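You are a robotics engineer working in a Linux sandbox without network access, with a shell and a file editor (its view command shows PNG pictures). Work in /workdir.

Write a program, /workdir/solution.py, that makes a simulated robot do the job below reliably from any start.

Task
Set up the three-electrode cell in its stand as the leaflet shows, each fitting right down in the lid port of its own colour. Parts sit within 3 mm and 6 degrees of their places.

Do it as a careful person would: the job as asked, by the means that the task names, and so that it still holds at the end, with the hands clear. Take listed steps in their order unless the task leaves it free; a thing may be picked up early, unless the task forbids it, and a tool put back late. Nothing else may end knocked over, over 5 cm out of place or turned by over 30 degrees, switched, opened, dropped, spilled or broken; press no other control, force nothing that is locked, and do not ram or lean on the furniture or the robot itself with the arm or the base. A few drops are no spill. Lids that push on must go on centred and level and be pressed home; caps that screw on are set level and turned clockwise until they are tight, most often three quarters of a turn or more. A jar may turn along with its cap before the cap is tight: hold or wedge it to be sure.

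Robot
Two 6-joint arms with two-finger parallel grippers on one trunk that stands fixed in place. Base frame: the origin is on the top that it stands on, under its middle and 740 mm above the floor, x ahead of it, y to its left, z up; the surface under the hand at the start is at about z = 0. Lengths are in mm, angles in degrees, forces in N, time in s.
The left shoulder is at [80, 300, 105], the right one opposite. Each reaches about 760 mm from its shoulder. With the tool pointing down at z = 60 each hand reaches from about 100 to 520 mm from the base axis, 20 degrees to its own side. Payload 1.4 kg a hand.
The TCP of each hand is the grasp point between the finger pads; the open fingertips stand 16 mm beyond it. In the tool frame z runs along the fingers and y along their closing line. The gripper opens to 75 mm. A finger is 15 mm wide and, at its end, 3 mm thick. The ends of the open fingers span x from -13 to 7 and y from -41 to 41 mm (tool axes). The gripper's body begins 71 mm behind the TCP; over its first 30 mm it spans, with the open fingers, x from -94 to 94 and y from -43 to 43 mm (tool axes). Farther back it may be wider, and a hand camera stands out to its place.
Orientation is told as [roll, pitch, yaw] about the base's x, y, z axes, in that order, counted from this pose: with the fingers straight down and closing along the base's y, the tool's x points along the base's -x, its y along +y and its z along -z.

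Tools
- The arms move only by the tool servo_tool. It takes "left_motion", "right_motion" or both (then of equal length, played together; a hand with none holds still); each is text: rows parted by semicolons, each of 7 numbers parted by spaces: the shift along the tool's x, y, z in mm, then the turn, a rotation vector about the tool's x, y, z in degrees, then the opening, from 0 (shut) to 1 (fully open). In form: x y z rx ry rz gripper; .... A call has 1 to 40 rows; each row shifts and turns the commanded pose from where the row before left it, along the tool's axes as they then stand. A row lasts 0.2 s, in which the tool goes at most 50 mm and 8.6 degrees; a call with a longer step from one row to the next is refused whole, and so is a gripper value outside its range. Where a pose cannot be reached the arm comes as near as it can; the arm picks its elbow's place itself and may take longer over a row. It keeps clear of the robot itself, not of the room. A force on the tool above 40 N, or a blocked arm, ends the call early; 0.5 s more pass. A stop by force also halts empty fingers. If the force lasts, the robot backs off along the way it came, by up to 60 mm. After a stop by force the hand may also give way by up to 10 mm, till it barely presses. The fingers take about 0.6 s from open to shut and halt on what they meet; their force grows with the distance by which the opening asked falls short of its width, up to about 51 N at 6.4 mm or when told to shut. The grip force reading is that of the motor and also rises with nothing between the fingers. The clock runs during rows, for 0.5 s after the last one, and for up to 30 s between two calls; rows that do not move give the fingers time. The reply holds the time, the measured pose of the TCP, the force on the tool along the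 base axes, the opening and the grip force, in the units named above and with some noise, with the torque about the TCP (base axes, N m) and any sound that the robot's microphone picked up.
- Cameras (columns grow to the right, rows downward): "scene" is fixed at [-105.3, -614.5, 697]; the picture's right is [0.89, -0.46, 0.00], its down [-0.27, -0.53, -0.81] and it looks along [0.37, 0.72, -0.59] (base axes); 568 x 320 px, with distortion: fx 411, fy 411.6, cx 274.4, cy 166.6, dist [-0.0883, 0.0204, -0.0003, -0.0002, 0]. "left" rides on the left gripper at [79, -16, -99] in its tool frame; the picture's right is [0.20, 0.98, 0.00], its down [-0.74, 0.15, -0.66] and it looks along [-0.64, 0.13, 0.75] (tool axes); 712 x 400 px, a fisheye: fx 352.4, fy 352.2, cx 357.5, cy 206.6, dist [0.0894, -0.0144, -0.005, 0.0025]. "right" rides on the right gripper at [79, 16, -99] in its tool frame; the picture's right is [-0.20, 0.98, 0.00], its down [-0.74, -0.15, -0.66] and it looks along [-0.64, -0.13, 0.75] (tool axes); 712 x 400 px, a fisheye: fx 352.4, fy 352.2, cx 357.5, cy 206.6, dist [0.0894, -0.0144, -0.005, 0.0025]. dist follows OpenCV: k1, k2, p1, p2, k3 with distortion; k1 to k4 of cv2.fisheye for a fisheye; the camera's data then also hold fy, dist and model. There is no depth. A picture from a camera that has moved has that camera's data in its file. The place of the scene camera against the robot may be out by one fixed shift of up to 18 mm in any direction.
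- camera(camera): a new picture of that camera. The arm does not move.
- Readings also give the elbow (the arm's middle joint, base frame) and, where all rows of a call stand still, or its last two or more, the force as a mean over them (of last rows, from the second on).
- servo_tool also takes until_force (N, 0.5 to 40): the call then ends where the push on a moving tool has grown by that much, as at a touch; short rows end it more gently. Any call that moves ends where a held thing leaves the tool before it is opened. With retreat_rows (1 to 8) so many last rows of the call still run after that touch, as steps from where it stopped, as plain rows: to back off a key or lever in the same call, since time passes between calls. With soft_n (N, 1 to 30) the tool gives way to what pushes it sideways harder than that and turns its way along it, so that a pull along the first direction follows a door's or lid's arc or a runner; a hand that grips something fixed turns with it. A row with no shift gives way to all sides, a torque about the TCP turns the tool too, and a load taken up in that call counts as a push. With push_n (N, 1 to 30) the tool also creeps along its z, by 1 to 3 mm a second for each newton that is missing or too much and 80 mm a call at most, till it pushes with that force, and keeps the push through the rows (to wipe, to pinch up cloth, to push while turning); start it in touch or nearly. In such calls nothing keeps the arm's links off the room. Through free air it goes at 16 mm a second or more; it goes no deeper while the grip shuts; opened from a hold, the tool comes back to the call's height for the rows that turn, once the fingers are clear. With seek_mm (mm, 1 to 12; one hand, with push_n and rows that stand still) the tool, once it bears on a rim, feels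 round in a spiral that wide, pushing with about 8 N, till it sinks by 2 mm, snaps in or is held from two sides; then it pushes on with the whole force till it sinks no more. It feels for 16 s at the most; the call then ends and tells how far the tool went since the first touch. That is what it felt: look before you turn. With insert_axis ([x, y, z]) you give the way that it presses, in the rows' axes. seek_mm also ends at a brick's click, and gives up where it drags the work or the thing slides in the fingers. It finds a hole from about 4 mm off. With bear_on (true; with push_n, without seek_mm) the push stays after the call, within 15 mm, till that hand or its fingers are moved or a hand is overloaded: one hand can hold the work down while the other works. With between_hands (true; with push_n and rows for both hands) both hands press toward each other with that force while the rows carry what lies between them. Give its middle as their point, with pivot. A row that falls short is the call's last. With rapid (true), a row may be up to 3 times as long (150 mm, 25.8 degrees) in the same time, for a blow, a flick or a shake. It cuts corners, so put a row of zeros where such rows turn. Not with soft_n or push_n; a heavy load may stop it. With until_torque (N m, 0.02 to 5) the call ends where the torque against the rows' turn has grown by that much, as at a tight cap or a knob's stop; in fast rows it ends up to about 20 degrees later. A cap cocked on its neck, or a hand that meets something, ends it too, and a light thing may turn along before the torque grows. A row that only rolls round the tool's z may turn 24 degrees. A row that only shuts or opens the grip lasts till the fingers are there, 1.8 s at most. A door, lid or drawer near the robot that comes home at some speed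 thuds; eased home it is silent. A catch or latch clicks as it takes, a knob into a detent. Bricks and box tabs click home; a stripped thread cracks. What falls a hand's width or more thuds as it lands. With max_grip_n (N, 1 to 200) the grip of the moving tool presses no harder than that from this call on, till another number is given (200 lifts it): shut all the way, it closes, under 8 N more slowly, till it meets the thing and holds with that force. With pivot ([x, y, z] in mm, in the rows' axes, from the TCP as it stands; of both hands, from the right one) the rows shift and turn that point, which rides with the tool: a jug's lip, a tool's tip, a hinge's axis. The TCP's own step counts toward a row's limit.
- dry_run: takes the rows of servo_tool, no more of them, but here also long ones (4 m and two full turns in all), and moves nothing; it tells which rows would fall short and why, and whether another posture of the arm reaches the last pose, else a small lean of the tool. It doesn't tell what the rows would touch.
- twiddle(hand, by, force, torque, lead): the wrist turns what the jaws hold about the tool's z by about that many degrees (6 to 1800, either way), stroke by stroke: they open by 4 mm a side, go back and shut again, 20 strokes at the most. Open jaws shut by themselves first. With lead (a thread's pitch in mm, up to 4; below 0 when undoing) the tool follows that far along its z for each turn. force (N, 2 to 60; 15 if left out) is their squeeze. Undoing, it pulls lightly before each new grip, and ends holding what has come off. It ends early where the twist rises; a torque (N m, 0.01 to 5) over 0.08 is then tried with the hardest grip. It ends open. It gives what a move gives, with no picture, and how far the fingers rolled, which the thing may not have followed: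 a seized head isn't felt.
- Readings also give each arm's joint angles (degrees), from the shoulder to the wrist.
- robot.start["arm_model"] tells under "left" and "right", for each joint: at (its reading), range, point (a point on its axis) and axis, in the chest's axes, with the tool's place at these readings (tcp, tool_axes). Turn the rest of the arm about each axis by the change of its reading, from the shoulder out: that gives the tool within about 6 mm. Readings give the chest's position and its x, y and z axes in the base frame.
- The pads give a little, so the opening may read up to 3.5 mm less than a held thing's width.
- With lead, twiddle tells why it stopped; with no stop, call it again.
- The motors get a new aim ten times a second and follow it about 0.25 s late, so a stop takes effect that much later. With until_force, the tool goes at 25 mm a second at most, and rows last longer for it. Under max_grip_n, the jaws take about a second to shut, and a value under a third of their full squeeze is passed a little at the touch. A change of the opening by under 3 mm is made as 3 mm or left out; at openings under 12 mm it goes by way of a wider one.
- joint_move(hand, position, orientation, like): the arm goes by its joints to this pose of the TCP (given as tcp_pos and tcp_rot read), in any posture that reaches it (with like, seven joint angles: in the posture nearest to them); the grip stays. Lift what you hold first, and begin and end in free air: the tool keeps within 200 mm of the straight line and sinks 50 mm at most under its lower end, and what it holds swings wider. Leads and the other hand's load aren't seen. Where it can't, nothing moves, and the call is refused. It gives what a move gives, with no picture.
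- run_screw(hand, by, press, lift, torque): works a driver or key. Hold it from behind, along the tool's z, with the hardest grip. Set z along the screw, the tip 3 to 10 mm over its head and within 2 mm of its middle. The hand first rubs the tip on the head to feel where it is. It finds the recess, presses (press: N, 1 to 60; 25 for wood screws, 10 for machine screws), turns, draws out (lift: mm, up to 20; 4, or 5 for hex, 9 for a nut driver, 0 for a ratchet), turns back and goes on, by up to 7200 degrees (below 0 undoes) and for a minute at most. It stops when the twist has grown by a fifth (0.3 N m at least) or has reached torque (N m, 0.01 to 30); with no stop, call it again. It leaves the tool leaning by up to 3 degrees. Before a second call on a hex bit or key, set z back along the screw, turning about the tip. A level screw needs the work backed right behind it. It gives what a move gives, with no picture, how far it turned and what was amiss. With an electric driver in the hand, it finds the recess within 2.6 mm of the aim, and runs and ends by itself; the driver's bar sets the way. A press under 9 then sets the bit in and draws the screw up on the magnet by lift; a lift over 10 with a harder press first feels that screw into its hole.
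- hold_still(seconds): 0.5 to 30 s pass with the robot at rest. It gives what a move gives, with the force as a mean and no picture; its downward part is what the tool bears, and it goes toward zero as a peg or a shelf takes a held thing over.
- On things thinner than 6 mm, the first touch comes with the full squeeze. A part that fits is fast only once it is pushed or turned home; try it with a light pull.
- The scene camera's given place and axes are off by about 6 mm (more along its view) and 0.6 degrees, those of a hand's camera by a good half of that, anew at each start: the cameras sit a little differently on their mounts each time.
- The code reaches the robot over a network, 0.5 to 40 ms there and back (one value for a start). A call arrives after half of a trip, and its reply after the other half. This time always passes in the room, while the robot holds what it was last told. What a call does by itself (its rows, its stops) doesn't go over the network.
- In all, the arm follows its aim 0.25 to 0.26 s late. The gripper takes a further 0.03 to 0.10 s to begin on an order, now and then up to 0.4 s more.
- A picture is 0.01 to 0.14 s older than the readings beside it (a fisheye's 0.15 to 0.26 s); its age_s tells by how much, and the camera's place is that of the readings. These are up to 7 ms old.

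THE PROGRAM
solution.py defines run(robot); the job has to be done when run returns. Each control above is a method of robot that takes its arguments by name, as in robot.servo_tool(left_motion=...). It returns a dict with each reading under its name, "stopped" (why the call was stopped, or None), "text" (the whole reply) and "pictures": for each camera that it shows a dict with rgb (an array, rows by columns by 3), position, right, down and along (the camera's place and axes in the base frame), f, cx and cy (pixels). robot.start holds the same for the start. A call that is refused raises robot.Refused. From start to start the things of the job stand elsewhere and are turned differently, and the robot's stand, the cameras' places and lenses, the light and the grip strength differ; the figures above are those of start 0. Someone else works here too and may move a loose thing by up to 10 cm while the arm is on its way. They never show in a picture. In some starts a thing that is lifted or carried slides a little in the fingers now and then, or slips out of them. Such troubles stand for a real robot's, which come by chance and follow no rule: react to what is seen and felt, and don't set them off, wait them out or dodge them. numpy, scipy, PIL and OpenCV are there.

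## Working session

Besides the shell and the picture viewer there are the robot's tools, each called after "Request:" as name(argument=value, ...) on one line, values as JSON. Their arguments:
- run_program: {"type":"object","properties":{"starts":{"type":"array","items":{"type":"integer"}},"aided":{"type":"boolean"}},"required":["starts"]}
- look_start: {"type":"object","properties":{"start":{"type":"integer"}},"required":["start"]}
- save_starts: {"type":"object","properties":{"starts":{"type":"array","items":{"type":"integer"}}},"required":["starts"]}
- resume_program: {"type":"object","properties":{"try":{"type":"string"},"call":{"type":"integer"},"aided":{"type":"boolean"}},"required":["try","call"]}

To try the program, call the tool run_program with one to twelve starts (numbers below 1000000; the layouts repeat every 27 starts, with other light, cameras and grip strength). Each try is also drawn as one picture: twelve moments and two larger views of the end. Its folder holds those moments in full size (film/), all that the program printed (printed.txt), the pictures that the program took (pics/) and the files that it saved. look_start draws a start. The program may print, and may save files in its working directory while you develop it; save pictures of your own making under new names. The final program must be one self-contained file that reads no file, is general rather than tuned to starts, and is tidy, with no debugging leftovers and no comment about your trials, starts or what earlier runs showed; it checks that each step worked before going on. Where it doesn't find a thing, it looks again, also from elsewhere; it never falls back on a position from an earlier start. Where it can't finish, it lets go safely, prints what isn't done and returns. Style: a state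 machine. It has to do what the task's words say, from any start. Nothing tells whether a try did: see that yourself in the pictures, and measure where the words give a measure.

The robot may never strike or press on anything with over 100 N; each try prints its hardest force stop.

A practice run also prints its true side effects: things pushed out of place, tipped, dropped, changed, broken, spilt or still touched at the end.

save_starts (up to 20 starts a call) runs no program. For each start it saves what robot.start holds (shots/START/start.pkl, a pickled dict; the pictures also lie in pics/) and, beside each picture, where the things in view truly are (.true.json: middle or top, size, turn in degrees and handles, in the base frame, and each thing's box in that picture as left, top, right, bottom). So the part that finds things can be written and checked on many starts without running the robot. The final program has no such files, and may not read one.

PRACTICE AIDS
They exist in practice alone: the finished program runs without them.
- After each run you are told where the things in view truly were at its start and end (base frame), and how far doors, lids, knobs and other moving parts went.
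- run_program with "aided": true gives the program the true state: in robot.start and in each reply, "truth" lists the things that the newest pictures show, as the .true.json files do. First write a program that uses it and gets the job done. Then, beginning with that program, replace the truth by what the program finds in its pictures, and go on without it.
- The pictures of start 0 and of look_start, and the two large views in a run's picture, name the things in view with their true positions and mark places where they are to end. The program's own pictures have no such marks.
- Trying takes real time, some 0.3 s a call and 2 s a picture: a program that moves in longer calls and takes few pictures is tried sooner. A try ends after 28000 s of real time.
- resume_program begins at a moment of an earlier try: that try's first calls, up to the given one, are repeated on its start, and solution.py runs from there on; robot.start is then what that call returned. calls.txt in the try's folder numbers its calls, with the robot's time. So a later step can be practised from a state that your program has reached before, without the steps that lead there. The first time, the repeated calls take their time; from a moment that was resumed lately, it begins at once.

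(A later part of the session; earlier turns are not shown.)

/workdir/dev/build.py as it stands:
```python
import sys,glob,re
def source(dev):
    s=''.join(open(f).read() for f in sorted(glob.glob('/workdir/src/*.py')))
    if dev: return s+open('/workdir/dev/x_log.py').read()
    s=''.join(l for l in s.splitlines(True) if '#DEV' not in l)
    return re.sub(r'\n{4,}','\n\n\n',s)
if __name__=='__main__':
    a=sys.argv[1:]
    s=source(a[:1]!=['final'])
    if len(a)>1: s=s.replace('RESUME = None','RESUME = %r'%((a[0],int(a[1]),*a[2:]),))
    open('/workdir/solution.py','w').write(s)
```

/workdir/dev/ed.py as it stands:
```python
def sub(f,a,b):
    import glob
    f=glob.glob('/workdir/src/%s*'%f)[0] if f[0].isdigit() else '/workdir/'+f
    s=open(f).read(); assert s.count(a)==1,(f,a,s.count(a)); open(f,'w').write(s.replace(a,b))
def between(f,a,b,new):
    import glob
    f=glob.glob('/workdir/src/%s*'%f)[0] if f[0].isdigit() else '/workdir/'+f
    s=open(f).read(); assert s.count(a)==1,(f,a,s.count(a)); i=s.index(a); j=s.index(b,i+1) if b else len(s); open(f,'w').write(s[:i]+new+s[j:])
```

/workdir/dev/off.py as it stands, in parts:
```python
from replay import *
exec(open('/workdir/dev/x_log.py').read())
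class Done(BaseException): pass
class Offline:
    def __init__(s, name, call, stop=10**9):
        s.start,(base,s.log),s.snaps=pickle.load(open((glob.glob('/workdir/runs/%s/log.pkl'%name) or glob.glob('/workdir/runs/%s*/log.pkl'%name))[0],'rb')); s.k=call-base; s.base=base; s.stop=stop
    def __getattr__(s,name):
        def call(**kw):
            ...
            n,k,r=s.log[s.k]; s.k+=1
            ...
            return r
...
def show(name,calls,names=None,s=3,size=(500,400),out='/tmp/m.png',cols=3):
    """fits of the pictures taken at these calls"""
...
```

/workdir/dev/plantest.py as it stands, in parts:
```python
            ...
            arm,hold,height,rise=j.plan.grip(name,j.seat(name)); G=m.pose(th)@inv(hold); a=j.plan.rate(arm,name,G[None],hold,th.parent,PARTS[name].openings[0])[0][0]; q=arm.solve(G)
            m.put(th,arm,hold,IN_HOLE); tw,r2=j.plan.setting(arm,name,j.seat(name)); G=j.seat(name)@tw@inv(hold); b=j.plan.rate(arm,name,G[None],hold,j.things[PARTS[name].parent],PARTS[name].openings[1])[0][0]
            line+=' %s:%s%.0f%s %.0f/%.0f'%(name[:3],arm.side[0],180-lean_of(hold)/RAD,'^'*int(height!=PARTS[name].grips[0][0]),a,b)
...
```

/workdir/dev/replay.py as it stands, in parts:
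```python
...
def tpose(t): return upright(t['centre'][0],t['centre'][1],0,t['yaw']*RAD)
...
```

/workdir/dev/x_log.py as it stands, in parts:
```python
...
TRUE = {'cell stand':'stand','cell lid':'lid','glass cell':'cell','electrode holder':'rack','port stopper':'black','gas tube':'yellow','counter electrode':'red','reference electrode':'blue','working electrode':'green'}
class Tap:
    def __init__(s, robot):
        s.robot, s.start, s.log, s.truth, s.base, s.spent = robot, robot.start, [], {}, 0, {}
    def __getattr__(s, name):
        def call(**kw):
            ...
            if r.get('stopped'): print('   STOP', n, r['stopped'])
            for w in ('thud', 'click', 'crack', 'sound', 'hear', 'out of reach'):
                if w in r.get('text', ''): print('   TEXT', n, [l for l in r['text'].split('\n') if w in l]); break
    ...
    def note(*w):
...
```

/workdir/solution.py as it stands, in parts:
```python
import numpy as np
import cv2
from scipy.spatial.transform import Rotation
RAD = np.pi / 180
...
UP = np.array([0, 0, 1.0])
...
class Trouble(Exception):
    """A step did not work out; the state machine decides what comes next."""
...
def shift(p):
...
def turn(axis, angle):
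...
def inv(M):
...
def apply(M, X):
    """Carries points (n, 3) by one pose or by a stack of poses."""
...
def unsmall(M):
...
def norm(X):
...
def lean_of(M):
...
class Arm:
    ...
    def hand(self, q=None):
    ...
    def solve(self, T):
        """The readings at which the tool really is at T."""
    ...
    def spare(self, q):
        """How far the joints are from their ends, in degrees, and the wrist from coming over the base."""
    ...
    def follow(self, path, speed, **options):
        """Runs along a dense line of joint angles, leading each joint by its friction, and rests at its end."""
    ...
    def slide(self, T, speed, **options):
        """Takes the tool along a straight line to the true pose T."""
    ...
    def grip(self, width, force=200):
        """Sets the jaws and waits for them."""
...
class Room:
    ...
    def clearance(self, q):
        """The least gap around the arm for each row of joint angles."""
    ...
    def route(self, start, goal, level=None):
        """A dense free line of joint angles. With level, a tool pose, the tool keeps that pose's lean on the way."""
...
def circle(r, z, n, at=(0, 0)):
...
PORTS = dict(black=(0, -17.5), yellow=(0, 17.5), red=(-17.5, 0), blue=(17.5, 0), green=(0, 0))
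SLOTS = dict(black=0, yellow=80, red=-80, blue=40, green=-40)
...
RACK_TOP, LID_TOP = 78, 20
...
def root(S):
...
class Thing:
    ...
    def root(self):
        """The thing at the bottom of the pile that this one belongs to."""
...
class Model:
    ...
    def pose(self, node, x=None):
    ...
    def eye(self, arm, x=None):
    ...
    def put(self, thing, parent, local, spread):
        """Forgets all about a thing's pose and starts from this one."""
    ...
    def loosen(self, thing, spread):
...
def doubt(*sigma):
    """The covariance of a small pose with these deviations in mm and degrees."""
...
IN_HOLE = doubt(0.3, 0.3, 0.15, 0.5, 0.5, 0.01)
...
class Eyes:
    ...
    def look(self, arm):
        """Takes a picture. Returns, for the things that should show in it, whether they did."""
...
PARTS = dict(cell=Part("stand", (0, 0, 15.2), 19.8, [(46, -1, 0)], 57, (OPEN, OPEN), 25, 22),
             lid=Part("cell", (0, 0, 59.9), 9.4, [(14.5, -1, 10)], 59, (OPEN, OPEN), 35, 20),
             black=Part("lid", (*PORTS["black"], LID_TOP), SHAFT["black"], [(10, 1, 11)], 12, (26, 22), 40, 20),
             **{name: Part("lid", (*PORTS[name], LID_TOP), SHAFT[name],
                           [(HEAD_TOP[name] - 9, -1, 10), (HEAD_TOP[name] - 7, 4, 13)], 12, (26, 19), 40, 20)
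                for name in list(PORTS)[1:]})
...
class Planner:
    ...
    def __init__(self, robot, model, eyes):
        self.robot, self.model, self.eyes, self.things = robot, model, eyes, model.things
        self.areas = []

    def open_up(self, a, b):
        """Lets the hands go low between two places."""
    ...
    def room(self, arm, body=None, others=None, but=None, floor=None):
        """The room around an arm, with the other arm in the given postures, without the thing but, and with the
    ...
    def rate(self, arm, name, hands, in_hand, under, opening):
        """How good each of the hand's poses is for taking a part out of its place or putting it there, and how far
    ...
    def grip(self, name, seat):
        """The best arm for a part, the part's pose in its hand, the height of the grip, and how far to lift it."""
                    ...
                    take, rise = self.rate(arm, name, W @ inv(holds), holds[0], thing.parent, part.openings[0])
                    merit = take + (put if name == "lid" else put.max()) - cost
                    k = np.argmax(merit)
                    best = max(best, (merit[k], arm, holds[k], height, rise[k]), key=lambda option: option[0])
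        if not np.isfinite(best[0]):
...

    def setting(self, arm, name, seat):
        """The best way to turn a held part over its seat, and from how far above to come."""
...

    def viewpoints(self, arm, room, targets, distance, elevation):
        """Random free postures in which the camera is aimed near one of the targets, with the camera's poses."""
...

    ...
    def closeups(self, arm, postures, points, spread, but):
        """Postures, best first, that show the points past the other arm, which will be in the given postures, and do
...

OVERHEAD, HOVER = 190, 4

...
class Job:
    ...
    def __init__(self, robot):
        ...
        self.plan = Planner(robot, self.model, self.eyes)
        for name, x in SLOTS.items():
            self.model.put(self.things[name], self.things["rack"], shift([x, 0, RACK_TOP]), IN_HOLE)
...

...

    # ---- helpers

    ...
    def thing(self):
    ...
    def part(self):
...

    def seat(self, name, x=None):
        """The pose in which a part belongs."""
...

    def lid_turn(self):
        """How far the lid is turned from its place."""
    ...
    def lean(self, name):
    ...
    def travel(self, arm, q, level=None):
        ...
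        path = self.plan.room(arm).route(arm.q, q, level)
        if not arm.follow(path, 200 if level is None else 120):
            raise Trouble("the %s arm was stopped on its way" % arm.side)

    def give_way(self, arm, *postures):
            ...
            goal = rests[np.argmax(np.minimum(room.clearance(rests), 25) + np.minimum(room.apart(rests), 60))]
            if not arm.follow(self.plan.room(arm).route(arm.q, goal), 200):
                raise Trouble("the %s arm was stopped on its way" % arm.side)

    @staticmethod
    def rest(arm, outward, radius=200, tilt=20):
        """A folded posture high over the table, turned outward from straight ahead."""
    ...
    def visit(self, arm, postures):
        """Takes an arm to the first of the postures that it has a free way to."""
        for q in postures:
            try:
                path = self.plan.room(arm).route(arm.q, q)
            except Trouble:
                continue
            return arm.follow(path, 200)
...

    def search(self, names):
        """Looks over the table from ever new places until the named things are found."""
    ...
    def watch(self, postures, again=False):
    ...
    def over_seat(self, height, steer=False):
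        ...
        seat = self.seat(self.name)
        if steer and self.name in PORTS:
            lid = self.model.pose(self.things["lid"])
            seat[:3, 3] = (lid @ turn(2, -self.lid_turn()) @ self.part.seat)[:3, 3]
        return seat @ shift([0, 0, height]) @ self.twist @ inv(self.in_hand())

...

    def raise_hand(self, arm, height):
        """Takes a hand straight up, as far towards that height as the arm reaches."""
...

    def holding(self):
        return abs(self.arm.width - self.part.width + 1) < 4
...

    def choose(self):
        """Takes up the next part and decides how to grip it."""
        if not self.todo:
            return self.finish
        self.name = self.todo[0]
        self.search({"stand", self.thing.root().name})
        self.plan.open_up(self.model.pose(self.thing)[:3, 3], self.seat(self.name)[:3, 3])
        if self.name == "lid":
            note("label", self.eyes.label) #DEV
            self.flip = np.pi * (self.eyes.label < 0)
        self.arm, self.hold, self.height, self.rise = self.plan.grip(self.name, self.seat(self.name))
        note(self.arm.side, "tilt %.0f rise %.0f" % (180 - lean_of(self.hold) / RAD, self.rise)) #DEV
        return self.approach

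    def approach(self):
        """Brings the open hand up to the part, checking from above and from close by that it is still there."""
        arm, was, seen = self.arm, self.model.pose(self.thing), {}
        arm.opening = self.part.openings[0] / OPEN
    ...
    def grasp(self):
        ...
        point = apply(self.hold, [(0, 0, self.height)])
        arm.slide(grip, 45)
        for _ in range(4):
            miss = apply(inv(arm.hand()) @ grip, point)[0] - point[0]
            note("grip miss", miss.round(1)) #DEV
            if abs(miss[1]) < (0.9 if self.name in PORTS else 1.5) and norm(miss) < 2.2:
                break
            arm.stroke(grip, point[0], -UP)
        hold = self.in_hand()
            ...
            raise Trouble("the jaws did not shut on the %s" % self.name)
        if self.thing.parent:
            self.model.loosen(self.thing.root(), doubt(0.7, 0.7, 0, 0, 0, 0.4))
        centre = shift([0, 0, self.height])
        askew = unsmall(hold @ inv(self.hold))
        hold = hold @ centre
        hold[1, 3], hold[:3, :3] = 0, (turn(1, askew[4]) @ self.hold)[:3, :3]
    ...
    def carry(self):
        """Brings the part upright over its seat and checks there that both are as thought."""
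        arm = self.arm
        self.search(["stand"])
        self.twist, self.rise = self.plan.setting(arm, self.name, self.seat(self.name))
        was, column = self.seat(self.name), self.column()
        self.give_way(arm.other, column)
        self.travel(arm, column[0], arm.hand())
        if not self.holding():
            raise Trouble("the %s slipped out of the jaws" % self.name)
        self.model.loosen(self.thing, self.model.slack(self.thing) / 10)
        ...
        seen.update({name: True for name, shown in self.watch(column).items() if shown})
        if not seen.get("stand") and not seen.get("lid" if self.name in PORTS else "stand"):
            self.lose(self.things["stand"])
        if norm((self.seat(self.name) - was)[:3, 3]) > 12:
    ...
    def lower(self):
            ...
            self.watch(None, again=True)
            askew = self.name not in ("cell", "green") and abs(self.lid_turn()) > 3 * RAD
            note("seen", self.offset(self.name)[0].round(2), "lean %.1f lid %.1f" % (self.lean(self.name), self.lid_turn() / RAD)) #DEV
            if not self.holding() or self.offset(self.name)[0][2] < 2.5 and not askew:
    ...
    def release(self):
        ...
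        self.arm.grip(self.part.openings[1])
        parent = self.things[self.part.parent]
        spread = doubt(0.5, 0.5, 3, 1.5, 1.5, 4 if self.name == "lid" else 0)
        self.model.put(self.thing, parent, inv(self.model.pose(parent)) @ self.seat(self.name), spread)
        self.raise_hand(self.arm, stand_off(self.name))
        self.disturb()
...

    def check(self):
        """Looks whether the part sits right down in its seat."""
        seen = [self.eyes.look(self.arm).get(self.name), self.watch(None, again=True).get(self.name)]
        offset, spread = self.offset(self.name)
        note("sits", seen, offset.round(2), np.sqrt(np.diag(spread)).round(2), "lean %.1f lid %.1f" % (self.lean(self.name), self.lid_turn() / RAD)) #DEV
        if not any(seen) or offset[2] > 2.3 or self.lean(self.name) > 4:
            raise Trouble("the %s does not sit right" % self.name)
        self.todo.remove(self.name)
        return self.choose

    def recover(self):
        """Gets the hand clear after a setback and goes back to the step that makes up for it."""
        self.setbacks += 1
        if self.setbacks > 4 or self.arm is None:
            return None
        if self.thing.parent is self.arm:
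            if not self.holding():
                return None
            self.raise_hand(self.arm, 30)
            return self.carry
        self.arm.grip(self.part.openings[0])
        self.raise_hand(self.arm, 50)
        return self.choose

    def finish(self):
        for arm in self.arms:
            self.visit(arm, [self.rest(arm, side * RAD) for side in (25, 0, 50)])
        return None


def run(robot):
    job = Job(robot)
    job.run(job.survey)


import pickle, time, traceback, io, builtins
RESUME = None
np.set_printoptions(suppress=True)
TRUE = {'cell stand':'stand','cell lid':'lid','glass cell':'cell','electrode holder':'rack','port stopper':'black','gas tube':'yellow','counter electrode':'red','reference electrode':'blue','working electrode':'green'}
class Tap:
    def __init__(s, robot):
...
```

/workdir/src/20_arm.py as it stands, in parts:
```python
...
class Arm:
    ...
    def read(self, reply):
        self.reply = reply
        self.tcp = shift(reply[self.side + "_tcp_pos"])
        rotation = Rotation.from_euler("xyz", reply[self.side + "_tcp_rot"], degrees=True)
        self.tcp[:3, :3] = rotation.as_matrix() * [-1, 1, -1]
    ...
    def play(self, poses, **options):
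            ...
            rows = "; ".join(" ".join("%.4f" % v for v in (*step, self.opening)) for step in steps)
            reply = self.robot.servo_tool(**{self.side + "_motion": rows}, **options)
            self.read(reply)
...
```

```bash
cd /workdir/dev; cat > e1.py <<'E'
from ed import *
sub('80','OVERHEAD, HOVER = 190, 4','OVERHEAD, HOVER, PATIENCE = 190, 4, 12')
between('80','        for name, x in SLOTS.items():','    # ---- helpers','''        self.places = {name: (self.things[part.parent], part.seat) for name, part in PARTS.items()}
        self.homes = {name: (self.things["rack"], shift([x, 0, RACK_TOP])) for name, x in SLOTS.items()}
        for name, home in self.homes.items():
            self.model.put(self.things[name], *home, IN_HOLE)
        self.todo, self.setbacks, self.returning, self.inspections = list(PARTS), 0, False, 0
        self.name = self.arm = self.hold = self.height = self.rise = self.twist = None

    def run(self, state):
        while state and self.setbacks < PATIENCE + 8:
            note("--", state.__name__, self.name) #DEV
            try:
                state = state()
            except (Trouble, self.robot.Refused) as trouble:
                print("Setback: %s." % trouble)
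                self.setbacks += 1
                state = self.recover
        print("Not done: %s." % ", ".join(self.todo) if self.todo else "The cell is set up.")

''')
between('80','    def seat(self, name, x=None):','    def lid_turn','''    def goal(self, name):
        """What a part is to rest on, and its pose there: its place or, while it is being put back, its home."""
        return (self.homes if self.returning and name == self.name else self.places)[name]

    def seat(self, name, x=None):
        parent, local = self.goal(name)
        return self.model.pose(parent, x) @ local

''')
sub('80','''        if not arm.follow(path, 200 if level is None else 120):
            raise Trouble("the %s arm was stopped on its way" % arm.side)
''','''        arm.follow(path, 200 if level is None else 120)
''')
sub('80','''            if not arm.follow(self.plan.room(arm).route(arm.q, goal), 200):
                raise Trouble("the %s arm was stopped on its way" % arm.side)
''','''            arm.follow(self.plan.room(arm).route(arm.q, goal), 200)
''')
between('80','        for q in postures:\n            try:','    def search','''        for q in postures:
            with suppress(Trouble):
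                return arm.follow(self.plan.room(arm).route(arm.q, q), 200)

''')
sub('10','import numpy as np\n','from contextlib import suppress\n\nimport numpy as np\n')
sub('80','''        if steer and self.name in PORTS:
            lid = self.model.pose(self.things["lid"])
            seat[:3, 3] = (lid @ turn(2, -self.lid_turn()) @ self.part.seat)[:3, 3]
''','''        if steer and self.name in PORTS and not self.returning:
            back = self.lid_turn() + np.clip(self.lid_turn() / 2, -1.5 * RAD, 1.5 * RAD)
            seat[:3, 3] = (self.model.pose(self.things["lid"]) @ turn(2, -back) @ self.part.seat)[:3, 3]
''')
between('80','    def raise_hand(self','    def holding','''    def raise_hand(self, arm, least):
        """Takes a hand straight up by at least so much, and on until it is clear, as far as the arm reaches."""
        heights = np.arange(least % 5, 150, 5)
        poses = shift(np.outer(heights, UP)) @ arm.hand()
        postures = arm.solve(poses)
        reachable = np.minimum.accumulate(arm.spare(postures)) > min(arm.spare(arm.q), 1) - 0.5
        merit = np.minimum(heights - least, 0) + np.minimum(self.plan.room(arm, others=[]).clearance(postures), 12) - heights / 1000
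        if reachable.any():
            arm.slide(poses[np.argmax(merit[reachable])], 45)

    def read_label(self):
        """Finds out which long side of the stand has the label, and so which way round the lid goes."""
        for arm, side in [(arm, side) for side in (-1, 1) for arm in self.arms]:
            if abs(self.eyes.label) < 6:
                points = apply(self.model.pose(self.things["stand"]), [(x, 57 * side, 8) for x in (0, -60, 60)])
                self.visit(arm, self.plan.closeups(arm, [arm.other.q] * 2, points, np.eye(3), None))
                self.eyes.look(arm)
        note("label", self.eyes.label) #DEV
        self.places["lid"] = self.things["cell"], PARTS["lid"].seat @ turn(2, np.pi * (self.eyes.label < 0))

    def set_down(self, name):
        """Supposes that a part rests on its seat, or somewhat higher, until pictures tell."""
        spread = doubt(0.5, 0.5, 3, 0.7, 0.7, 4 * (name == "lid"))
        self.model.put(self.things[name], *self.goal(name), spread)

    def sits(self, name):
        """Whether a part is right down in its seat and, where that is its business, the lid is not turned."""
        offset = self.offset(name)[0]
        note("sits", name, offset.round(2), "lean %.1f lid %.1f" % (self.lean(name), self.lid_turn() / RAD)) #DEV
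        return offset[2] < 2 and self.lean(name) < 4 and (name not in ("lid", "blue") or abs(self.lid_turn()) < 4.5 * RAD)

''')
between('80','    def choose(self):','    def approach','''    def choose(self):
        """Takes up the next part and decides how to grip it."""
        self.returning = False
        if not self.todo:
            return self.inspect
        if self.setbacks >= PATIENCE:
            return self.finish
        self.name = self.todo[0]
        self.search({"stand", self.thing.root().name})
        self.plan.open_up(self.model.pose(self.thing)[:3, 3], self.seat(self.name)[:3, 3])
        if self.name == "lid":
            self.read_label()
        self.arm, self.hold, self.height, self.rise = self.plan.grip(self.name, self.seat(self.name))
        note(self.arm.side, "tilt %.0f rise %.0f" % (180 - lean_of(self.hold) / RAD, self.rise)) #DEV
        return self.approach

''')
sub('80','''        arm.slide(grip, 45)
        for _ in range(4):
''','''        self.plan.tried.append(self.hold)
        arm.slide(grip, 45)
        for attempt in range(5):
''')
sub('80','''            if abs(miss[1]) < (0.9 if self.name in PORTS else 1.5) and norm(miss) < 2.2:
                break
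''','''            if abs(miss[1]) < (0.9 if self.name in PORTS else 1.5) and norm(miss) < 2.2 + 0.4 * attempt:
                break
            if attempt and norm(miss) > 8:
                raise Trouble("something is in the way of the jaws")
''')
sub('80','''        if self.thing.parent:
            self.model.loosen(self.thing.root(), doubt(0.7, 0.7, 0, 0, 0, 0.4))
''','''        if self.thing.parent:
            self.model.loosen(self.thing.root(), doubt(0.7, 0.7, 0, 0, 0, 0.4))
        else:
            self.homes[self.name] = None, self.model.pose(self.thing)
''')
between('80','        arm = self.arm\n        self.search(["stand"])','        was, column','''        arm = self.arm
        self.search(["stand"])
        self.plan.open_up(self.model.pose(self.thing)[:3, 3], self.seat(self.name)[:3, 3])
        self.twist, self.rise = self.plan.setting(arm, self.name, self.seat(self.name), self.goal(self.name)[0])
        if self.twist is None:
            self.returning = not self.returning
            raise Trouble("the %s cannot be set down there as it is held" % self.name)
''')
sub('80','''        if not seen.get("stand") and not seen.get("lid" if self.name in PORTS else "stand"):
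''','''        if not (self.returning or seen.get("stand") or self.name in PORTS and seen.get("lid")):
''')
sub('80','''            askew = self.name not in ("cell", "green") and abs(self.lid_turn()) > 3 * RAD
''','''            askew = self.name not in ("cell", "green") and not self.returning and abs(self.lid_turn()) > 3 * RAD
''')
between('80','        parent = self.things[self.part.parent]\n        spread','        self.raise_hand(self.arm, stand_off','''        self.set_down(self.name)
''')
between('80','    def check(self):','def run(robot)','''    def check(self):
        """Looks whether the part sits right down in its seat, and if it seems not to, again from elsewhere."""
        for attempt in range(3):
            seen = self.eyes.look(self.arm).get(self.name) if not attempt else False
            seen = self.watch([self.arm.q] * 2, again=not attempt).get(self.name) or seen
            if self.returning:
                return self.choose
            if seen and self.sits(self.name):
                self.todo.remove(self.name)
                self.setbacks, self.plan.tried = 0, []
                return self.choose
            self.set_down(self.name) if attempt < 2 else None
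        raise Trouble("the %s does not sit right" % self.name)

    def inspect(self):
        """Looks over the finished cell; from the first part that is amiss, the work is done again."""
        self.inspections += 1
        amiss = list(PARTS)[1:]
        for arm in self.arms * 2:
            if amiss:
                for name in amiss:
                    self.model.loosen(self.things[name], doubt(0, 0, 1.5, 0, 0, 0))
                points = apply(self.seat("lid"), circle(22, LID_TOP, 6))
                self.visit(arm, self.plan.closeups(arm, [arm.other.q] * 2, points, np.eye(3), None))
                seen = self.eyes.look(arm)
                amiss = [name for name in amiss if seen.get(name) is False or not self.sits(name)]
        note("amiss", amiss) #DEV
        return self.finish

    def recover(self):
        """Gets the hand clear after a setback and goes back to the step that makes up for it."""
        if self.arm is None:
            return self.survey if self.setbacks < 3 else self.finish
        if self.thing.parent is not self.arm:
            self.arm.grip(max(self.arm.width, self.part.openings[1]))
            self.raise_hand(self.arm, 25)
            return self.choose
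        if not self.holding():
            return self.retrieve
        self.returning |= self.setbacks % 5 == 0 or self.setbacks >= PATIENCE
        self.raise_hand(self.arm, 15)
        return self.carry

    def retrieve(self):
        """Finds a part that has left the jaws."""
        self.arm.grip(self.part.openings[0])
        self.thing.lost, self.thing.parent, self.thing.local = True, None, None
        self.raise_hand(self.arm, 50)
        self.eyes.look(self.arm)
        self.eyes.look(self.arm.other)
        return self.finish

    def finish(self):
        """Folds both arms up, clear of everything."""
        for arm in self.arms:
            self.visit(arm, [self.rest(arm, side * RAD) for side in (25, 0, 50)])


''')
sub('70','''        self.areas = []
''','''        self.areas, self.tried = [], []
''')
sub('70','''                    merit = take + (put if name == "lid" else put.max()) - cost
''','''                    merit = take + (put if name == "lid" else put.max()) - cost
                    merit -= sum(4 * (norm(unsmall(inv(hold) @ holds)[:, 3:]) < 20 * RAD) for hold in self.tried)
''')
between('70','    def setting(','    def viewpoints','''    def setting(self, arm, name, seat, under):
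        """The best way to turn a held part over its seat, or None, and from how far above to come."""
        yaws = turn(2, np.arange(0, 1 if name == "lid" else 360, 4) * RAD)
        hold = inv(arm.hand()) @ self.model.pose(self.things[name])
        merit, rise = self.rate(arm, name, seat @ yaws @ inv(hold), hold, under, PARTS[name].openings[1])
        return yaws[np.argmax(merit)] if np.isfinite(merit.max()) else None, rise[np.argmax(merit)]

''')
sub('dev/x_log.py',"s.robot, s.start, s.log, s.truth, s.base, s.spent = robot, robot.start, [], {}, 0, {}","s.robot, s.start, s.log, s.truth, s.base, s.spent, s.Refused = robot, robot.start, [], {}, 0, {}, robot.Refused")
sub('dev/off.py',"class Offline:\n","class Offline:\n    class Refused(Exception): pass\n")
sub('dev/x_log.py',"            for w in ('thud'","            for w in ('left the', 'slip', 'thud'")
sub('dev/plantest.py',"j.plan.setting(arm,name,j.seat(name))","j.plan.setting(arm,name,j.seat(name),j.goal(name)[0])")
E
python3 e1.py; cd ..; python3 dev/build.py; python3 -m pyflakes solution.py 2>&1 | head; cd dev; python3 plantest.py 0
```

```text
python3.13: No module named pyflakes
0  cel:l20 32/32 lid:l20 29/32 bla:l20 30/32 yel:l28 27/32 red:l28 32/27 blu:l28 31/31 gre:l44^ 32/23 1s
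```

Request:
run_program(starts=[103,105,108,112,117,125], aided=true)

```text
start 103: the program ran to its end; ended at 614 s after 243 calls; force stops 0; side effects: none; picture: runs/017_start103/film.png
truly, at the start (base frame, mm): cell stand middle [313.0, 234.0, 18.0], turned -145.0 degrees; glass cell middle [554.0, 248.0, 35.0], turned -27.0 degrees; cell lid middle [499.0, 337.0, 10.0], turned 105.0 degrees; port stopper middle [339.0, 81.0, 77.0], turned -130.0 degrees; gas tube middle [287.0, 20.0, 66.0], turned -130.0 degrees; counter electrode middle [390.0, 142.0, 73.0], turned -130.0 degrees; reference electrode middle [313.0, 50.0, 80.0], turned -130.0 degrees; working electrode middle [364.0, 111.0, 87.0], turned -130.0 degrees; cap middle [283.0, -368.0, 129.0], turned -125.0 degrees; lab bottle middle [283.0, -368.0, 68.0], turned -125.0 degrees; electrode holder middle [339.0, 81.0, 39.0], turned -130.0 degrees; leaflet middle [564.0, 20.0, 133.0], turned -137.0 degrees; conical flask middle [198.0, -453.0, 73.0], turned -135.0 degrees
truly, at the end (base frame, mm): cell stand middle [313.0, 234.0, 18.0], turned -145.0 degrees; glass cell middle [313.0, 235.0, 50.0], turned -48.0 degrees; cell lid middle [312.0, 235.0, 85.0], turned -143.0 degrees; port stopper middle [302.0, 249.0, 94.0], turned -15.0 degrees; gas tube middle [323.0, 221.0, 83.0], turned -28.0 degrees; counter electrode middle [327.0, 246.0, 90.0], turned -74.0 degrees; reference electrode middle [299.0, 225.0, 97.0], turned -102.0 degrees; working electrode middle [313.0, 235.0, 104.0], turned -99.0 degrees; cap middle [283.0, -368.0, 129.0], turned -125.0 degrees; lab bottle middle [283.0, -368.0, 68.0], turned -125.0 degrees; conical flask middle [198.0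, -453.0, 73.0], turned -135.0 degrees; electrode holder middle [339.0, 81.0, 39.0], turned -130.0 degrees
The cell is set up.
todo [] calls 243 pics 90 real 996 cpu 117 {'ser': 709, 'cam': 166}

start 105: the program ran to its end; ended at 617 s after 267 calls; force stops 0; side effects: none; picture: runs/017_start105/film.png
truly, at the start (base frame, mm): cell stand middle [282.0, -346.0, 18.0], turned -1.0 degrees; glass cell middle [301.0, -160.0, 35.0], turned -149.0 degrees; cell lid middle [207.0, -38.0, 10.0], turned -40.0 degrees; counter electrode middle [284.0, -503.0, 73.0], turned -117.0 degrees; reference electrode middle [229.0, -609.0, 80.0], turned -117.0 degrees; working electrode middle [265.0, -538.0, 87.0], turned -117.0 degrees; leaflet middle [535.0, -224.0, 133.0], turned -91.0 degrees; box of nitrile gloves middle [660.0, 200.0, 33.0], turned -86.0 degrees; electrode holder middle [247.0, -574.0, 39.0], turned -117.0 degrees
truly, at the end (base frame, mm): cell stand middle [282.0, -346.0, 18.0], turned -1.0 degrees; glass cell middle [281.0, -346.0, 50.0], turned 157.0 degrees; cell lid middle [280.0, -346.0, 85.0], turned 0.0 degrees; port stopper middle [280.0, -364.0, 94.0], turned -7.0 degrees; gas tube middle [280.0, -329.0, 83.0], turned -100.0 degrees; counter electrode middle [263.0, -347.0, 90.0], turned -26.0 degrees; reference electrode middle [298.0, -346.0, 97.0], turned -67.0 degrees; working electrode middle [280.0, -347.0, 104.0], turned -73.0 degrees; electrode holder middle [247.0, -574.0, 39.0], turned -117.0 degrees; leaflet middle [535.0, -224.0, 133.0], turned -91.0 degrees
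The cell is set up.
todo [] calls 267 pics 88 real 1038 cpu 97 {'ser': 783, 'cam': 152}

start 108: the program ran to its end; ended at 651 s after 268 calls; force stops 0; side effects: none; picture: runs/017_start108/film.png
truly, at the start (base frame, mm): cell stand middle [293.0, 167.0, 18.0], turned -149.0 degrees; glass cell middle [370.0, 338.0, 35.0], turned 109.0 degrees; cell lid middle [352.0, 427.0, 10.0], turned 163.0 degrees; port stopper middle [137.0, -91.0, 77.0], turned -93.0 degrees; gas tube middle [134.0, -171.0, 66.0], turned -93.0 degrees; counter electrode middle [141.0, -11.0, 73.0], turned -93.0 degrees; reference electrode middle [136.0, -131.0, 80.0], turned -93.0 degrees; working electrode middle [139.0, -51.0, 87.0], turned -93.0 degrees; leaflet middle [536.0, 200.0, 133.0], turned -90.0 degrees; cap middle [610.0, -310.0, 129.0], turned -80.0 degrees; lab bottle middle [610.0, -310.0, 68.0], turned -80.0 degrees; conical flask middle [610.0, -430.0, 73.0], turned -90.0 degrees; electrode holder middle [137.0, -91.0, 39.0], turned -93.0 degrees; box of nitrile gloves middle [610.0, 650.0, 33.0], turned -86.0 degrees
truly, at the end (base frame, mm): cell stand middle [293.0, 167.0, 18.0], turned -149.0 degrees; glass cell middle [293.0, 167.0, 50.0], turned 71.0 degrees; cell lid middle [293.0, 167.0, 85.0], turned -149.0 degrees; port stopper middle [284.0, 182.0, 94.0], turned -34.0 degrees; gas tube middle [302.0, 152.0, 83.0], turned -40.0 degrees; counter electrode middle [308.0, 176.0, 90.0], turned -83.0 degrees; reference electrode middle [278.0, 158.0, 97.0], turned -48.0 degrees; working electrode middle [293.0, 167.0, 104.0], turned -25.0 degrees; electrode holder middle [137.0, -91.0, 39.0], turned -93.0 degrees; leaflet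 middle [536.0, 200.0, 133.0], turned -90.0 degrees; cap middle [610.0, -310.0, 129.0], turned -80.0 degrees; conical flask middle [610.0, -430.0, 73.0], turned -90.0 degrees; lab bottle middle [610.0, -310.0, 68.0], turned -80.0 degrees
Setback: the red did not go in.
The cell is set up.
todo [] calls 268 pics 87 real 1119 cpu 100 {'ser': 849, 'cam': 164}

start 112: the program ran to its end; ended at 628 s after 280 calls; force stops 0; side effects: none; picture: runs/017_start112/film.png
truly, at the start (base frame, mm): cell stand middle [331.0, -220.0, 18.0], turned -84.0 degrees; glass cell middle [291.0, -36.0, 35.0], turned -31.0 degrees; cell lid middle [175.0, -35.0, 10.0], turned 12.0 degrees; port stopper middle [247.0, -461.0, 77.0], turned -72.0 degrees; counter electrode middle [222.0, -385.0, 73.0], turned -72.0 degrees; reference electrode middle [259.0, -499.0, 80.0], turned -72.0 degrees; working electrode middle [235.0, -423.0, 87.0], turned -72.0 degrees; electrode holder middle [247.0, -461.0, 39.0], turned -72.0 degrees; box of nitrile gloves middle [660.0, 300.0, 33.0], turned -86.0 degrees
truly, at the end (base frame, mm): cell stand middle [331.0, -220.0, 18.0], turned -84.0 degrees; glass cell middle [331.0, -221.0, 50.0], turned -73.0 degrees; cell lid middle [331.0, -222.0, 85.0], turned -84.0 degrees; port stopper middle [314.0, -223.0, 94.0], turned 30.0 degrees; gas tube middle [349.0, -219.0, 83.0], turned 29.0 degrees; counter electrode middle [330.0, -204.0, 90.0], turned -33.0 degrees; reference electrode middle [333.0, -239.0, 97.0], turned -17.0 degrees; working electrode middle [331.0, -222.0, 104.0], turned -3.0 degrees; electrode holder middle [247.0, -461.0, 39.0], turned -72.0 degrees
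Setback: the black did not go in.
   TRUTH moved 152 cell lid [332.0, -221.0, 85.0] [330.0, -221.0, 85.0] 0
Setback: the red did not go in.
Setback: the blue did not go in.
The cell is set up.
todo [] calls 280 pics 99 real 1113 cpu 97 {'ser': 827, 'cam': 183}

start 117: the program ran to its end; ended at 579 s after 262 calls; force stops 0; side effects: none; picture: runs/017_start117/film.png
truly, at the start (base frame, mm): cell stand middle [236.0, 209.0, 18.0], turned -27.0 degrees; glass cell middle [171.0, 343.0, 35.0], turned 77.0 degrees; cell lid middle [195.0, 533.0, 10.0], turned 35.0 degrees; port stopper middle [186.0, -30.0, 77.0], turned -59.0 degrees; gas tube middle [227.0, -98.0, 66.0], turned -59.0 degrees; counter electrode middle [144.0, 38.0, 73.0], turned -59.0 degrees; reference electrode middle [206.0, -64.0, 80.0], turned -59.0 degrees; working electrode middle [165.0, 4.0, 87.0], turned -59.0 degrees; leaflet middle [601.0, 108.0, 133.0], turned -110.0 degrees; lab bottle middle [660.0, -260.0, 68.0], turned -80.0 degrees; conical flask middle [660.0, -380.0, 73.0], turned -90.0 degrees; electrode holder middle [186.0, -30.0, 39.0], turned -59.0 degrees
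truly, at the end (base frame, mm): cell stand middle [236.0, 209.0, 18.0], turned -27.0 degrees; glass cell middle [236.0, 210.0, 50.0], turned -9.0 degrees; cell lid middle [236.0, 210.0, 85.0], turned -26.0 degrees; port stopper middle [229.0, 195.0, 94.0], turned -37.0 degrees; gas tube middle [244.0, 226.0, 83.0], turned -32.0 degrees; counter electrode middle [220.0, 218.0, 90.0], turned 2.0 degrees; reference electrode middle [252.0, 203.0, 97.0], turned -16.0 degrees; working electrode middle [236.0, 210.0, 104.0], turned -24.0 degrees; electrode holder middle [186.0, -30.0, 39.0], turned -59.0 degrees; cap middle [660.0, -260.0, 129.0], turned -80.0 degrees
Setback: the stand is not where it was.
Setback: the lid did not go in.
   TRUTH moved 202 glass cell [236.0, 210.0, 50.0] [238.0, 209.0, 51.0] 2
   TRUTH moved 202 cell lid [236.0, 210.0, 85.0] [239.0, 209.0, 86.0] 2
   TRUTH moved 202 port stopper [229.0, 195.0, 94.0] [232.0, 193.0, 95.0] 2
   TRUTH moved 202 gas tube [244.0, 226.0, 83.0] [246.0, 225.0, 84.0] 2
   TRUTH moved 202 counter electrode [221.0, 218.0, 90.0] [223.0, 217.0, 91.0] 2
Setback: the blue did not go in.
   TRUTH moved 204 cell lid [239.0, 209.0, 86.0] [237.0, 210.0, 85.0] 0
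   TRUTH moved 204 port stopper [232.0, 193.0, 95.0] [230.0, 194.0, 94.0] 0
   TRUTH moved 204 gas tube [246.0, 225.0, 84.0] [244.0, 226.0, 83.0] 0
   TRUTH moved 204 counter electrode [223.0, 217.0, 91.0] [221.0, 217.0, 90.0] 0
The cell is set up.
todo [] calls 262 pics 93 real 1059 cpu 85 {'ser': 793, 'cam': 175}

start 125: the program ran to its end; ended at 536 s after 230 calls; force stops 0; side effects: none; picture: runs/017_start125/film.png
truly, at the start (base frame, mm): cell stand middle [225.0, -234.0, 18.0], turned -57.0 degrees; glass cell middle [202.0, -50.0, 35.0], turned -111.0 degrees; cell lid middle [313.0, -67.0, 10.0], turned -12.0 degrees; gas tube middle [291.0, -539.0, 66.0], turned -90.0 degrees; counter electrode middle [292.0, -379.0, 73.0], turned -90.0 degrees; reference electrode middle [291.0, -499.0, 80.0], turned -90.0 degrees; working electrode middle [292.0, -419.0, 87.0], turned -90.0 degrees; electrode holder middle [291.0, -459.0, 39.0], turned -90.0 degrees; box of nitrile gloves middle [610.0, 250.0, 33.0], turned -86.0 degrees; leaflet middle [467.0, -371.0, 133.0], turned -92.0 degrees
truly, at the end (base frame, mm): cell stand middle [225.0, -234.0, 18.0], turned -57.0 degrees; glass cell middle [225.0, -235.0, 50.0], turned -174.0 degrees; cell lid middle [225.0, -236.0, 85.0], turned -57.0 degrees; port stopper middle [210.0, -245.0, 94.0], turned 19.0 degrees; gas tube middle [239.0, -227.0, 83.0], turned 31.0 degrees; counter electrode middle [216.0, -221.0, 90.0], turned -30.0 degrees; reference electrode middle [235.0, -251.0, 97.0], turned -33.0 degrees; working electrode middle [225.0, -236.0, 104.0], turned -43.0 degrees; electrode holder middle [291.0, -459.0, 39.0], turned -90.0 degrees; leaflet middle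 [467.0, -371.0, 133.0], turned -92.0 degrees; box of nitrile gloves middle [610.0, 250.0, 33.0], turned -86.0 degrees
Setback: the lid did not go in.
The cell is set up.
todo [] calls 230 pics 88 real 1004 cpu 111 {'ser': 714, 'cam': 174}
```

```bash
cd /workdir/dev; cat > summ.py <<'E'
from off import *
import sys,re
NOM=dict(cell=(0,0,50),lid=(0,0,85),black=(0,-17.5,94),yellow=(0,17.5,83),red=(-17.5,0,90),blue=(17.5,0,97),green=(0,0,104))
def go(run):
    r=Offline(run,0); T={}; first={}
    notes=[l.split() for l in open('/workdir/runs/%s/notes.txt'%run)]
    states=[(int(l[0]),l[2],l[3]) for l in notes if len(l)>3 and l[1]=='--']
    out=[]; ref=None
    for t in r.start.get('truth') or []: T[TRUE.get(t['name'])]=t
    for k,(n,kw,rep) in enumerate(r.log):
        c=k+1+r.base; st=[s for s in states if s[0]<c][-1]
        for t in rep.get('truth') or []:
            nm=TRUE.get(t['name']); o=T.get(nm); T[nm]=t
            if nm and o and norm(np.subtract(o['centre'],t['centre']))>4 and not (nm==st[2] and st[1] in ('lift','carry','align','enter','lower','recover')): out.append('MOVED %d %s %s %s->%s'%(c,st[1:],nm,o['centre'],t['centre']))
            if nm==st[2] and st[1] in ('lift','carry','align','enter') and n=='servo_tool':
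                side='left' if 'left_motion' in kw else 'right'
                M=shift(rep[side+'_tcp_pos']); M[:3,:3]=Rotation.from_euler('xyz',rep[side+'_tcp_rot'],degrees=True).as_matrix()
                p=apply(inv(M),[t['centre']])[0]
                if st[1]=='lift': ref=(side,p)
                elif ref and ref[0]==side:
                    if norm(p-ref[1])>3.5: out.append('SLID? %d %s %s tilt %s'%(c,st[1:],(p-ref[1]).round(1),t['tilt']))
                    ref=(side,p)
    print(run,*out,sep='\n   ')
    if 'stand' in T:
        S=tpose(T['stand']); print('   ',' '.join('%s %.1f'%(n[:3],norm(apply(inv(S),[T[n]['centre']])[0]-NOM[n])) for n in NOM if n in T),'yaw',T['lid']['yaw']-T['stand']['yaw'])
for a in sys.argv[1:]:
    for f in sorted(glob.glob('/workdir/runs/%s*'%a)): go(os.path.basename(f))
E
python3 summ.py 016 017
```

```text
016_start16
   SLID? 65 ('carry', 'lid') [ 1.3 -4.   1.1] tilt 1
   SLID? 102 ('carry', 'black') [-5.1 -3.4  4. ] tilt 2
   SLID? 129 ('carry', 'yellow') [-5.4 -3.   5.8] tilt 1
   SLID? 155 ('carry', 'red') [4.1 2.9 0. ] tilt 4
   SLID? 186 ('carry', 'blue') [-0.5  1.7  3.5] tilt 2
   SLID? 214 ('carry', 'green') [-2.7  2.   4.7] tilt 2
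    cel 1.0 lid 1.4 bla 1.5 yel 1.3 red 2.0 blu 2.2 gre 2.2 yaw -1.0
016_start18
   SLID? 47 ('carry', 'lid') [-5.3  1.3  1. ] tilt 1
   SLID? 161 ('carry', 'blue') [ 3.7 -3.8  0.7] tilt 0
    cel 1.0 lid 2.0 bla 1.9 yel 1.2 red 1.4 blu 1.6 gre 1.0 yaw 0.0
016_start2
   SLID? 31 ('carry', 'cell') [ 3.2 -9.2 -1.9] tilt 1
   SLID? 59 ('carry', 'lid') [ 9.8  1.6 -2.9] tilt 2
   SLID? 109 ('carry', 'black') [-4.8  6.6  4.9] tilt 0
   SLID? 144 ('carry', 'yellow') [-2.4  4.6  5. ] tilt 1
   SLID? 172 ('carry', 'red') [-9.4  1.8  6.8] tilt 0
   SLID? 245 ('carry', 'blue') [-8.5  1.2  6.6] tilt 2
   SLID? 284 ('carry', 'green') [-5.4  9.1  5.6] tilt 1
    cel 1.4 lid 1.4 bla 7.2 yel 2.8 red 5.6 blu 5.5 gre 2.2 yaw -16.0
016_start20
   SLID? 20 ('carry', 'cell') [ -0.8 -10.9  -0.4] tilt 0
   SLID? 46 ('carry', 'lid') [ 2.6 -0.6  3.4] tilt 1
   SLID? 73 ('carry', 'black') [-16.7 -20.   -7.2] tilt 0
   SLID? 110 ('carry', 'yellow') [-19.  -14.1   0.1] tilt 0
   SLID? 149 ('carry', 'red') [-4.   7.5  7.1] tilt 0
   SLID? 212 ('carry', 'blue') [-12.6  -6.2   1.9] tilt 0
   SLID? 261 ('carry', 'green') [0.5 9.7 5.7] tilt 1
    cel 0.0 lid 1.0 bla 0.6 yel 1.0 red 1.6 blu 0.4 gre 1.0 yaw -2.0
017_start103
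   SLID? 40 ('carry', 'cell') [-1.   4.1  0.5] tilt 0
   SLID? 70 ('carry', 'lid') [ 2.9 10.2 -1.1] tilt 0
   SLID? 97 ('carry', 'black') [ 3.7 11.8 -4.6] tilt 1
   SLID? 124 ('carry', 'yellow') [ 7.8 12.6 -4.5] tilt 1
   SLID? 152 ('carry', 'red') [ 2.5  7.  -2.6] tilt 0
   SLID? 183 ('carry', 'blue') [ 2.4 -2.7 -0.8] tilt 1
    cel 1.0 lid 1.4 bla 1.2 yel 1.3 red 2.0 blu 1.1 gre 1.0 yaw 2.0
017_start105
   SLID? 20 ('carry', 'cell') [-3.8 -9.9  2.2] tilt 1
   SLID? 54 ('carry', 'lid') [ 13.  -10.4  -0.6] tilt 3
   SLID? 86 ('carry', 'black') [-12.   -6.5   6.9] tilt 0
   SLID? 116 ('carry', 'yellow') [ 6.3 16.1 -1.1] tilt 0
   SLID? 160 ('carry', 'red') [-10.   -3.2   6. ] tilt 0
   SLID? 188 ('carry', 'blue') [-6.1 10.   3.7] tilt 1
   SLID? 227 ('carry', 'green') [-4.8  5.9  4.6] tilt 0
    cel 1.0 lid 2.0 bla 1.8 yel 2.4 red 2.0 blu 1.5 gre 2.2 yaw 1.0
017_start108
   SLID? 18 ('carry', 'cell') [-1.7  4.9  0.8] tilt 0
   SLID? 48 ('carry', 'lid') [-3.   8.4  1. ] tilt 0
   SLID? 85 ('carry', 'black') [6.8 0.7 1.6] tilt 1
   SLID? 122 ('carry', 'yellow') [7.3 0.7 2.3] tilt 1
   SLID? 150 ('carry', 'red') [ 0.9 -8.2  2.6] tilt 0
   SLID? 204 ('carry', 'blue') [ 4.1 -2.   2.9] tilt 0
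   SLID? 235 ('carry', 'green') [ 7.6  1.1 -0.6] tilt 1
    cel 0.0 lid 0.0 bla 0.0 yel 0.0 red 0.0 blu 0.0 gre 0.0 yaw 0.0
017_start112
   SLID? 22 ('carry', 'cell') [7.7 6.7 0.4] tilt 1
   SLID? 55 ('carry', 'lid') [11.6 -2.6 -2. ] tilt 1
   SLID? 90 ('carry', 'black') [ 8.8 -6.7 -4.9] tilt 1
   SLID? 132 ('carry', 'yellow') [ 9.9 -5.5 -4.4] tilt 0
   SLID? 167 ('carry', 'red') [  3.8 -11.1  -2. ] tilt 0
   SLID? 210 ('carry', 'blue') [  1.3 -13.4  -1.7] tilt 0
   SLID? 252 ('carry', 'green') [ 3.5 -8.1 -0.8] tilt 1
    cel 1.0 lid 2.0 bla 1.2 yel 1.0 red 1.6 blu 1.6 gre 2.0 yaw 0.0
017_start117
   SLID? 18 ('carry', 'cell') [ 3.7 -1.6  1.4] tilt 1
   SLID? 44 ('carry', 'lid') [6.  1.7 1.1] tilt 0
   SLID? 132 ('carry', 'yellow') [-1.7  1.1  4. ] tilt 0
   SLID? 160 ('carry', 'red') [-0.5 -1.9  3.5] tilt 1
   SLID? 192 ('carry', 'blue') [-0.7  0.3  4. ] tilt 1
   SLID? 236 ('carry', 'green') [-1.  -0.7  3.5] tilt 1
    cel 1.0 lid 1.0 bla 1.9 yel 1.4 red 1.1 blu 2.0 gre 1.0 yaw 1.0
017_start125
   SLID? 20 ('carry', 'cell') [ 7.8  5.2 -2.8] tilt 0
   SLID? 54 ('carry', 'lid') [ 5.5  1.8 -1.8] tilt 0
   SLID? 94 ('carry', 'black') [ 2.6 -6.  -2.7] tilt 0
   SLID? 122 ('carry', 'yellow') [ 4.3 -5.  -1.6] tilt 1
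   SLID? 151 ('carry', 'red') [ 0.6 -9.  -1.5] tilt 0
   SLID? 178 ('carry', 'blue') [  2.7 -11.6  -1.2] tilt 0
   SLID? 204 ('carry', 'green') [  1.9 -11.8  -0.2] tilt 1
    cel 1.0 lid 2.0 bla 1.5 yel 2.6 red 1.8 blu 2.4 gre 2.0 yaw 0.0
```

```bash
cd /workdir/runs; for s in 108 112 117 125; do echo == $s; grep -v "truth\|look" 017_start$s/notes.txt | cut -c1-150 | grep -B6 "Setback" | grep -v "^--"; done; grep -h "amiss" 017*/notes.txt
```

```text
== 108
164 offset [-0.67  0.78 66.94] [0.19 0.51 0.27] lean 0.3
166    stroke [-0.25  0.21 65.54] lean 0.2
167 offset [-0.14  0.33 65.7 ] [0.2  0.58 0.28] lean 0.1
167 -- enter red
169 entered [ 1.62 -1.71 61.77] [-0.4  1.9  4.5]
170 seen [ 2.77  1.1  63.21] lean 2.2
170 Setback: the red did not go in.
== 112
96 offset [-0.84  0.07 23.87] [0.09 0.21 0.16] lean 0.4
98    stroke [-0.09  0.04 19.64] lean 0.2
99 offset [-0.28  0.09 19.72] [0.18 0.4  0.2 ] lean 0.3
99 -- enter black
101 entered [-0.53 -2.23 15.72] [-1.1 -0.1  5.5]
102 seen [-0.1  -3.14 16.61] lean 1.0
102 Setback: the black did not go in.
177    stroke [ 0.71  0.07 66.57] lean 0.4
179    stroke [-0.58  0.62 65.42] lean 0.4
180 offset [-0.73  0.49 65.66] [0.46 0.14 0.17] lean 0.3
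180 -- enter red
182 entered [-0.29 -3.01 60.87] [-0.3  0.   6. ]
183 seen [ 1.15 -2.97 61.27] lean 0.9
183 Setback: the red did not go in.
218    stroke [ 1.72  0.98 64.81] lean 0.2
220    stroke [-0.43  0.46 66.89] lean 0.2
221 offset [-0.04 -0.11 66.97] [0.28 0.28 0.23] lean 0.1
221 -- enter blue
223 entered [ 0.11 -4.24 61.24] [ 0.6 -1.   5.7]
224 seen [ 0.04 -4.18 62.03] lean 0.5
224 Setback: the blue did not go in.
== 117
36 -- approach lid
40 -- grasp lid
41 grip miss [-0.2 -0.5  1.2]
42 width 58.4 32.2
42 -- lift lid
43 -- carry lid
47 Setback: the stand is not where it was.
61    stroke [-1.28  0.71 13.96] lean 0.1
63    stroke [-0.08  0.52 14.12] lean 0.4
64 offset [-0.   0.8 14.1] [0.45 0.15 0.18] lean 0.4
64 -- enter lid
66 entered [-0.75 -1.43  9.43] [-1.7  0.7  4.8]
67 seen [-1.67 -1.59  9.69] lean 0.8
67 Setback: the lid did not go in.
202    TRUTH moved 202 cell lid [236.0, 210.0, 85.0] [239.0, 209.0, 86.0] 2
202    TRUTH moved 202 port stopper [229.0, 195.0, 94.0] [232.0, 193.0, 95.0] 2
202    TRUTH moved 202 gas tube [244.0, 226.0, 83.0] [246.0, 225.0, 84.0] 2
202    TRUTH moved 202 counter electrode [221.0, 218.0, 90.0] [223.0, 217.0, 91.0] 2
202 entered [ 7.73  0.68 62.74] [-1.5  1.1  4.7]
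203 seen [-1.61  0.21 63.61] lean 0.7
203 Setback: the blue did not go in.
== 125
60 offset [ 0.55 -0.7  16.28] [0.13 0.16 0.15] lean 0.1
62    stroke [ 0.01  0.02 13.77] lean 0.2
63 offset [ 0.06  0.07 13.75] [0.35 0.44 0.34] lean 0.2
63 -- enter lid
65 entered [ 1.57 -1.16  8.82] [-1.7  1.   5.3]
66 seen [ 1.38 -1.19  8.84] lean 1.0
66 Setback: the lid did not go in.
241 amiss []
265 amiss []
266 amiss []
278 amiss []
260 amiss []
228 amiss []
```

```bash
cd /workdir/dev; awk '$1>=42 && $1<=60' ../runs/017_start117/notes.txt | grep -v truth | cut -c1-150; cat > t6.py <<'E'
from off import *
show('017_start117',[45,47],s=2,size=(760,560))
E
python3 t6.py
```

```text
42 width 58.4 32.2
42 -- lift lid
43 -- carry lid
45    look l lid+ cel+
47    look r lid+ red+ rac+ cel+
47 Setback: the stand is not where it was.
47 -- recover lid
48 -- carry lid
50    look r sta+ gre+ red+ rac+ cel+
52    look l sta+ lid+ cel+
54    look r sta+ lid+ cel+
54 -- align lid
56    look r sta+ lid+ cel+
57    look l sta+ lid+ gre+ rac+ cel+
57 offset [-0.45 -0.88 17.57] [0.17 0.11 0.11] lean 0.1
59    stroke [-1.03  0.04 14.53] lean 0.3
-- carry lid
45 l sta 0.91 n61 sh0.24 su2 | lid 0.89 n206 sh0.92 su0 | cel 0.59 n144 sh0.69 su2
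-- carry lid
47 r sta 0.86 n51 sh0.22 su1 | lid 0.61 n185 sh0.83 su0 | red 0.94 n76 sh0.74 su1 | cel 0.48 n168 sh0.79 su2
```

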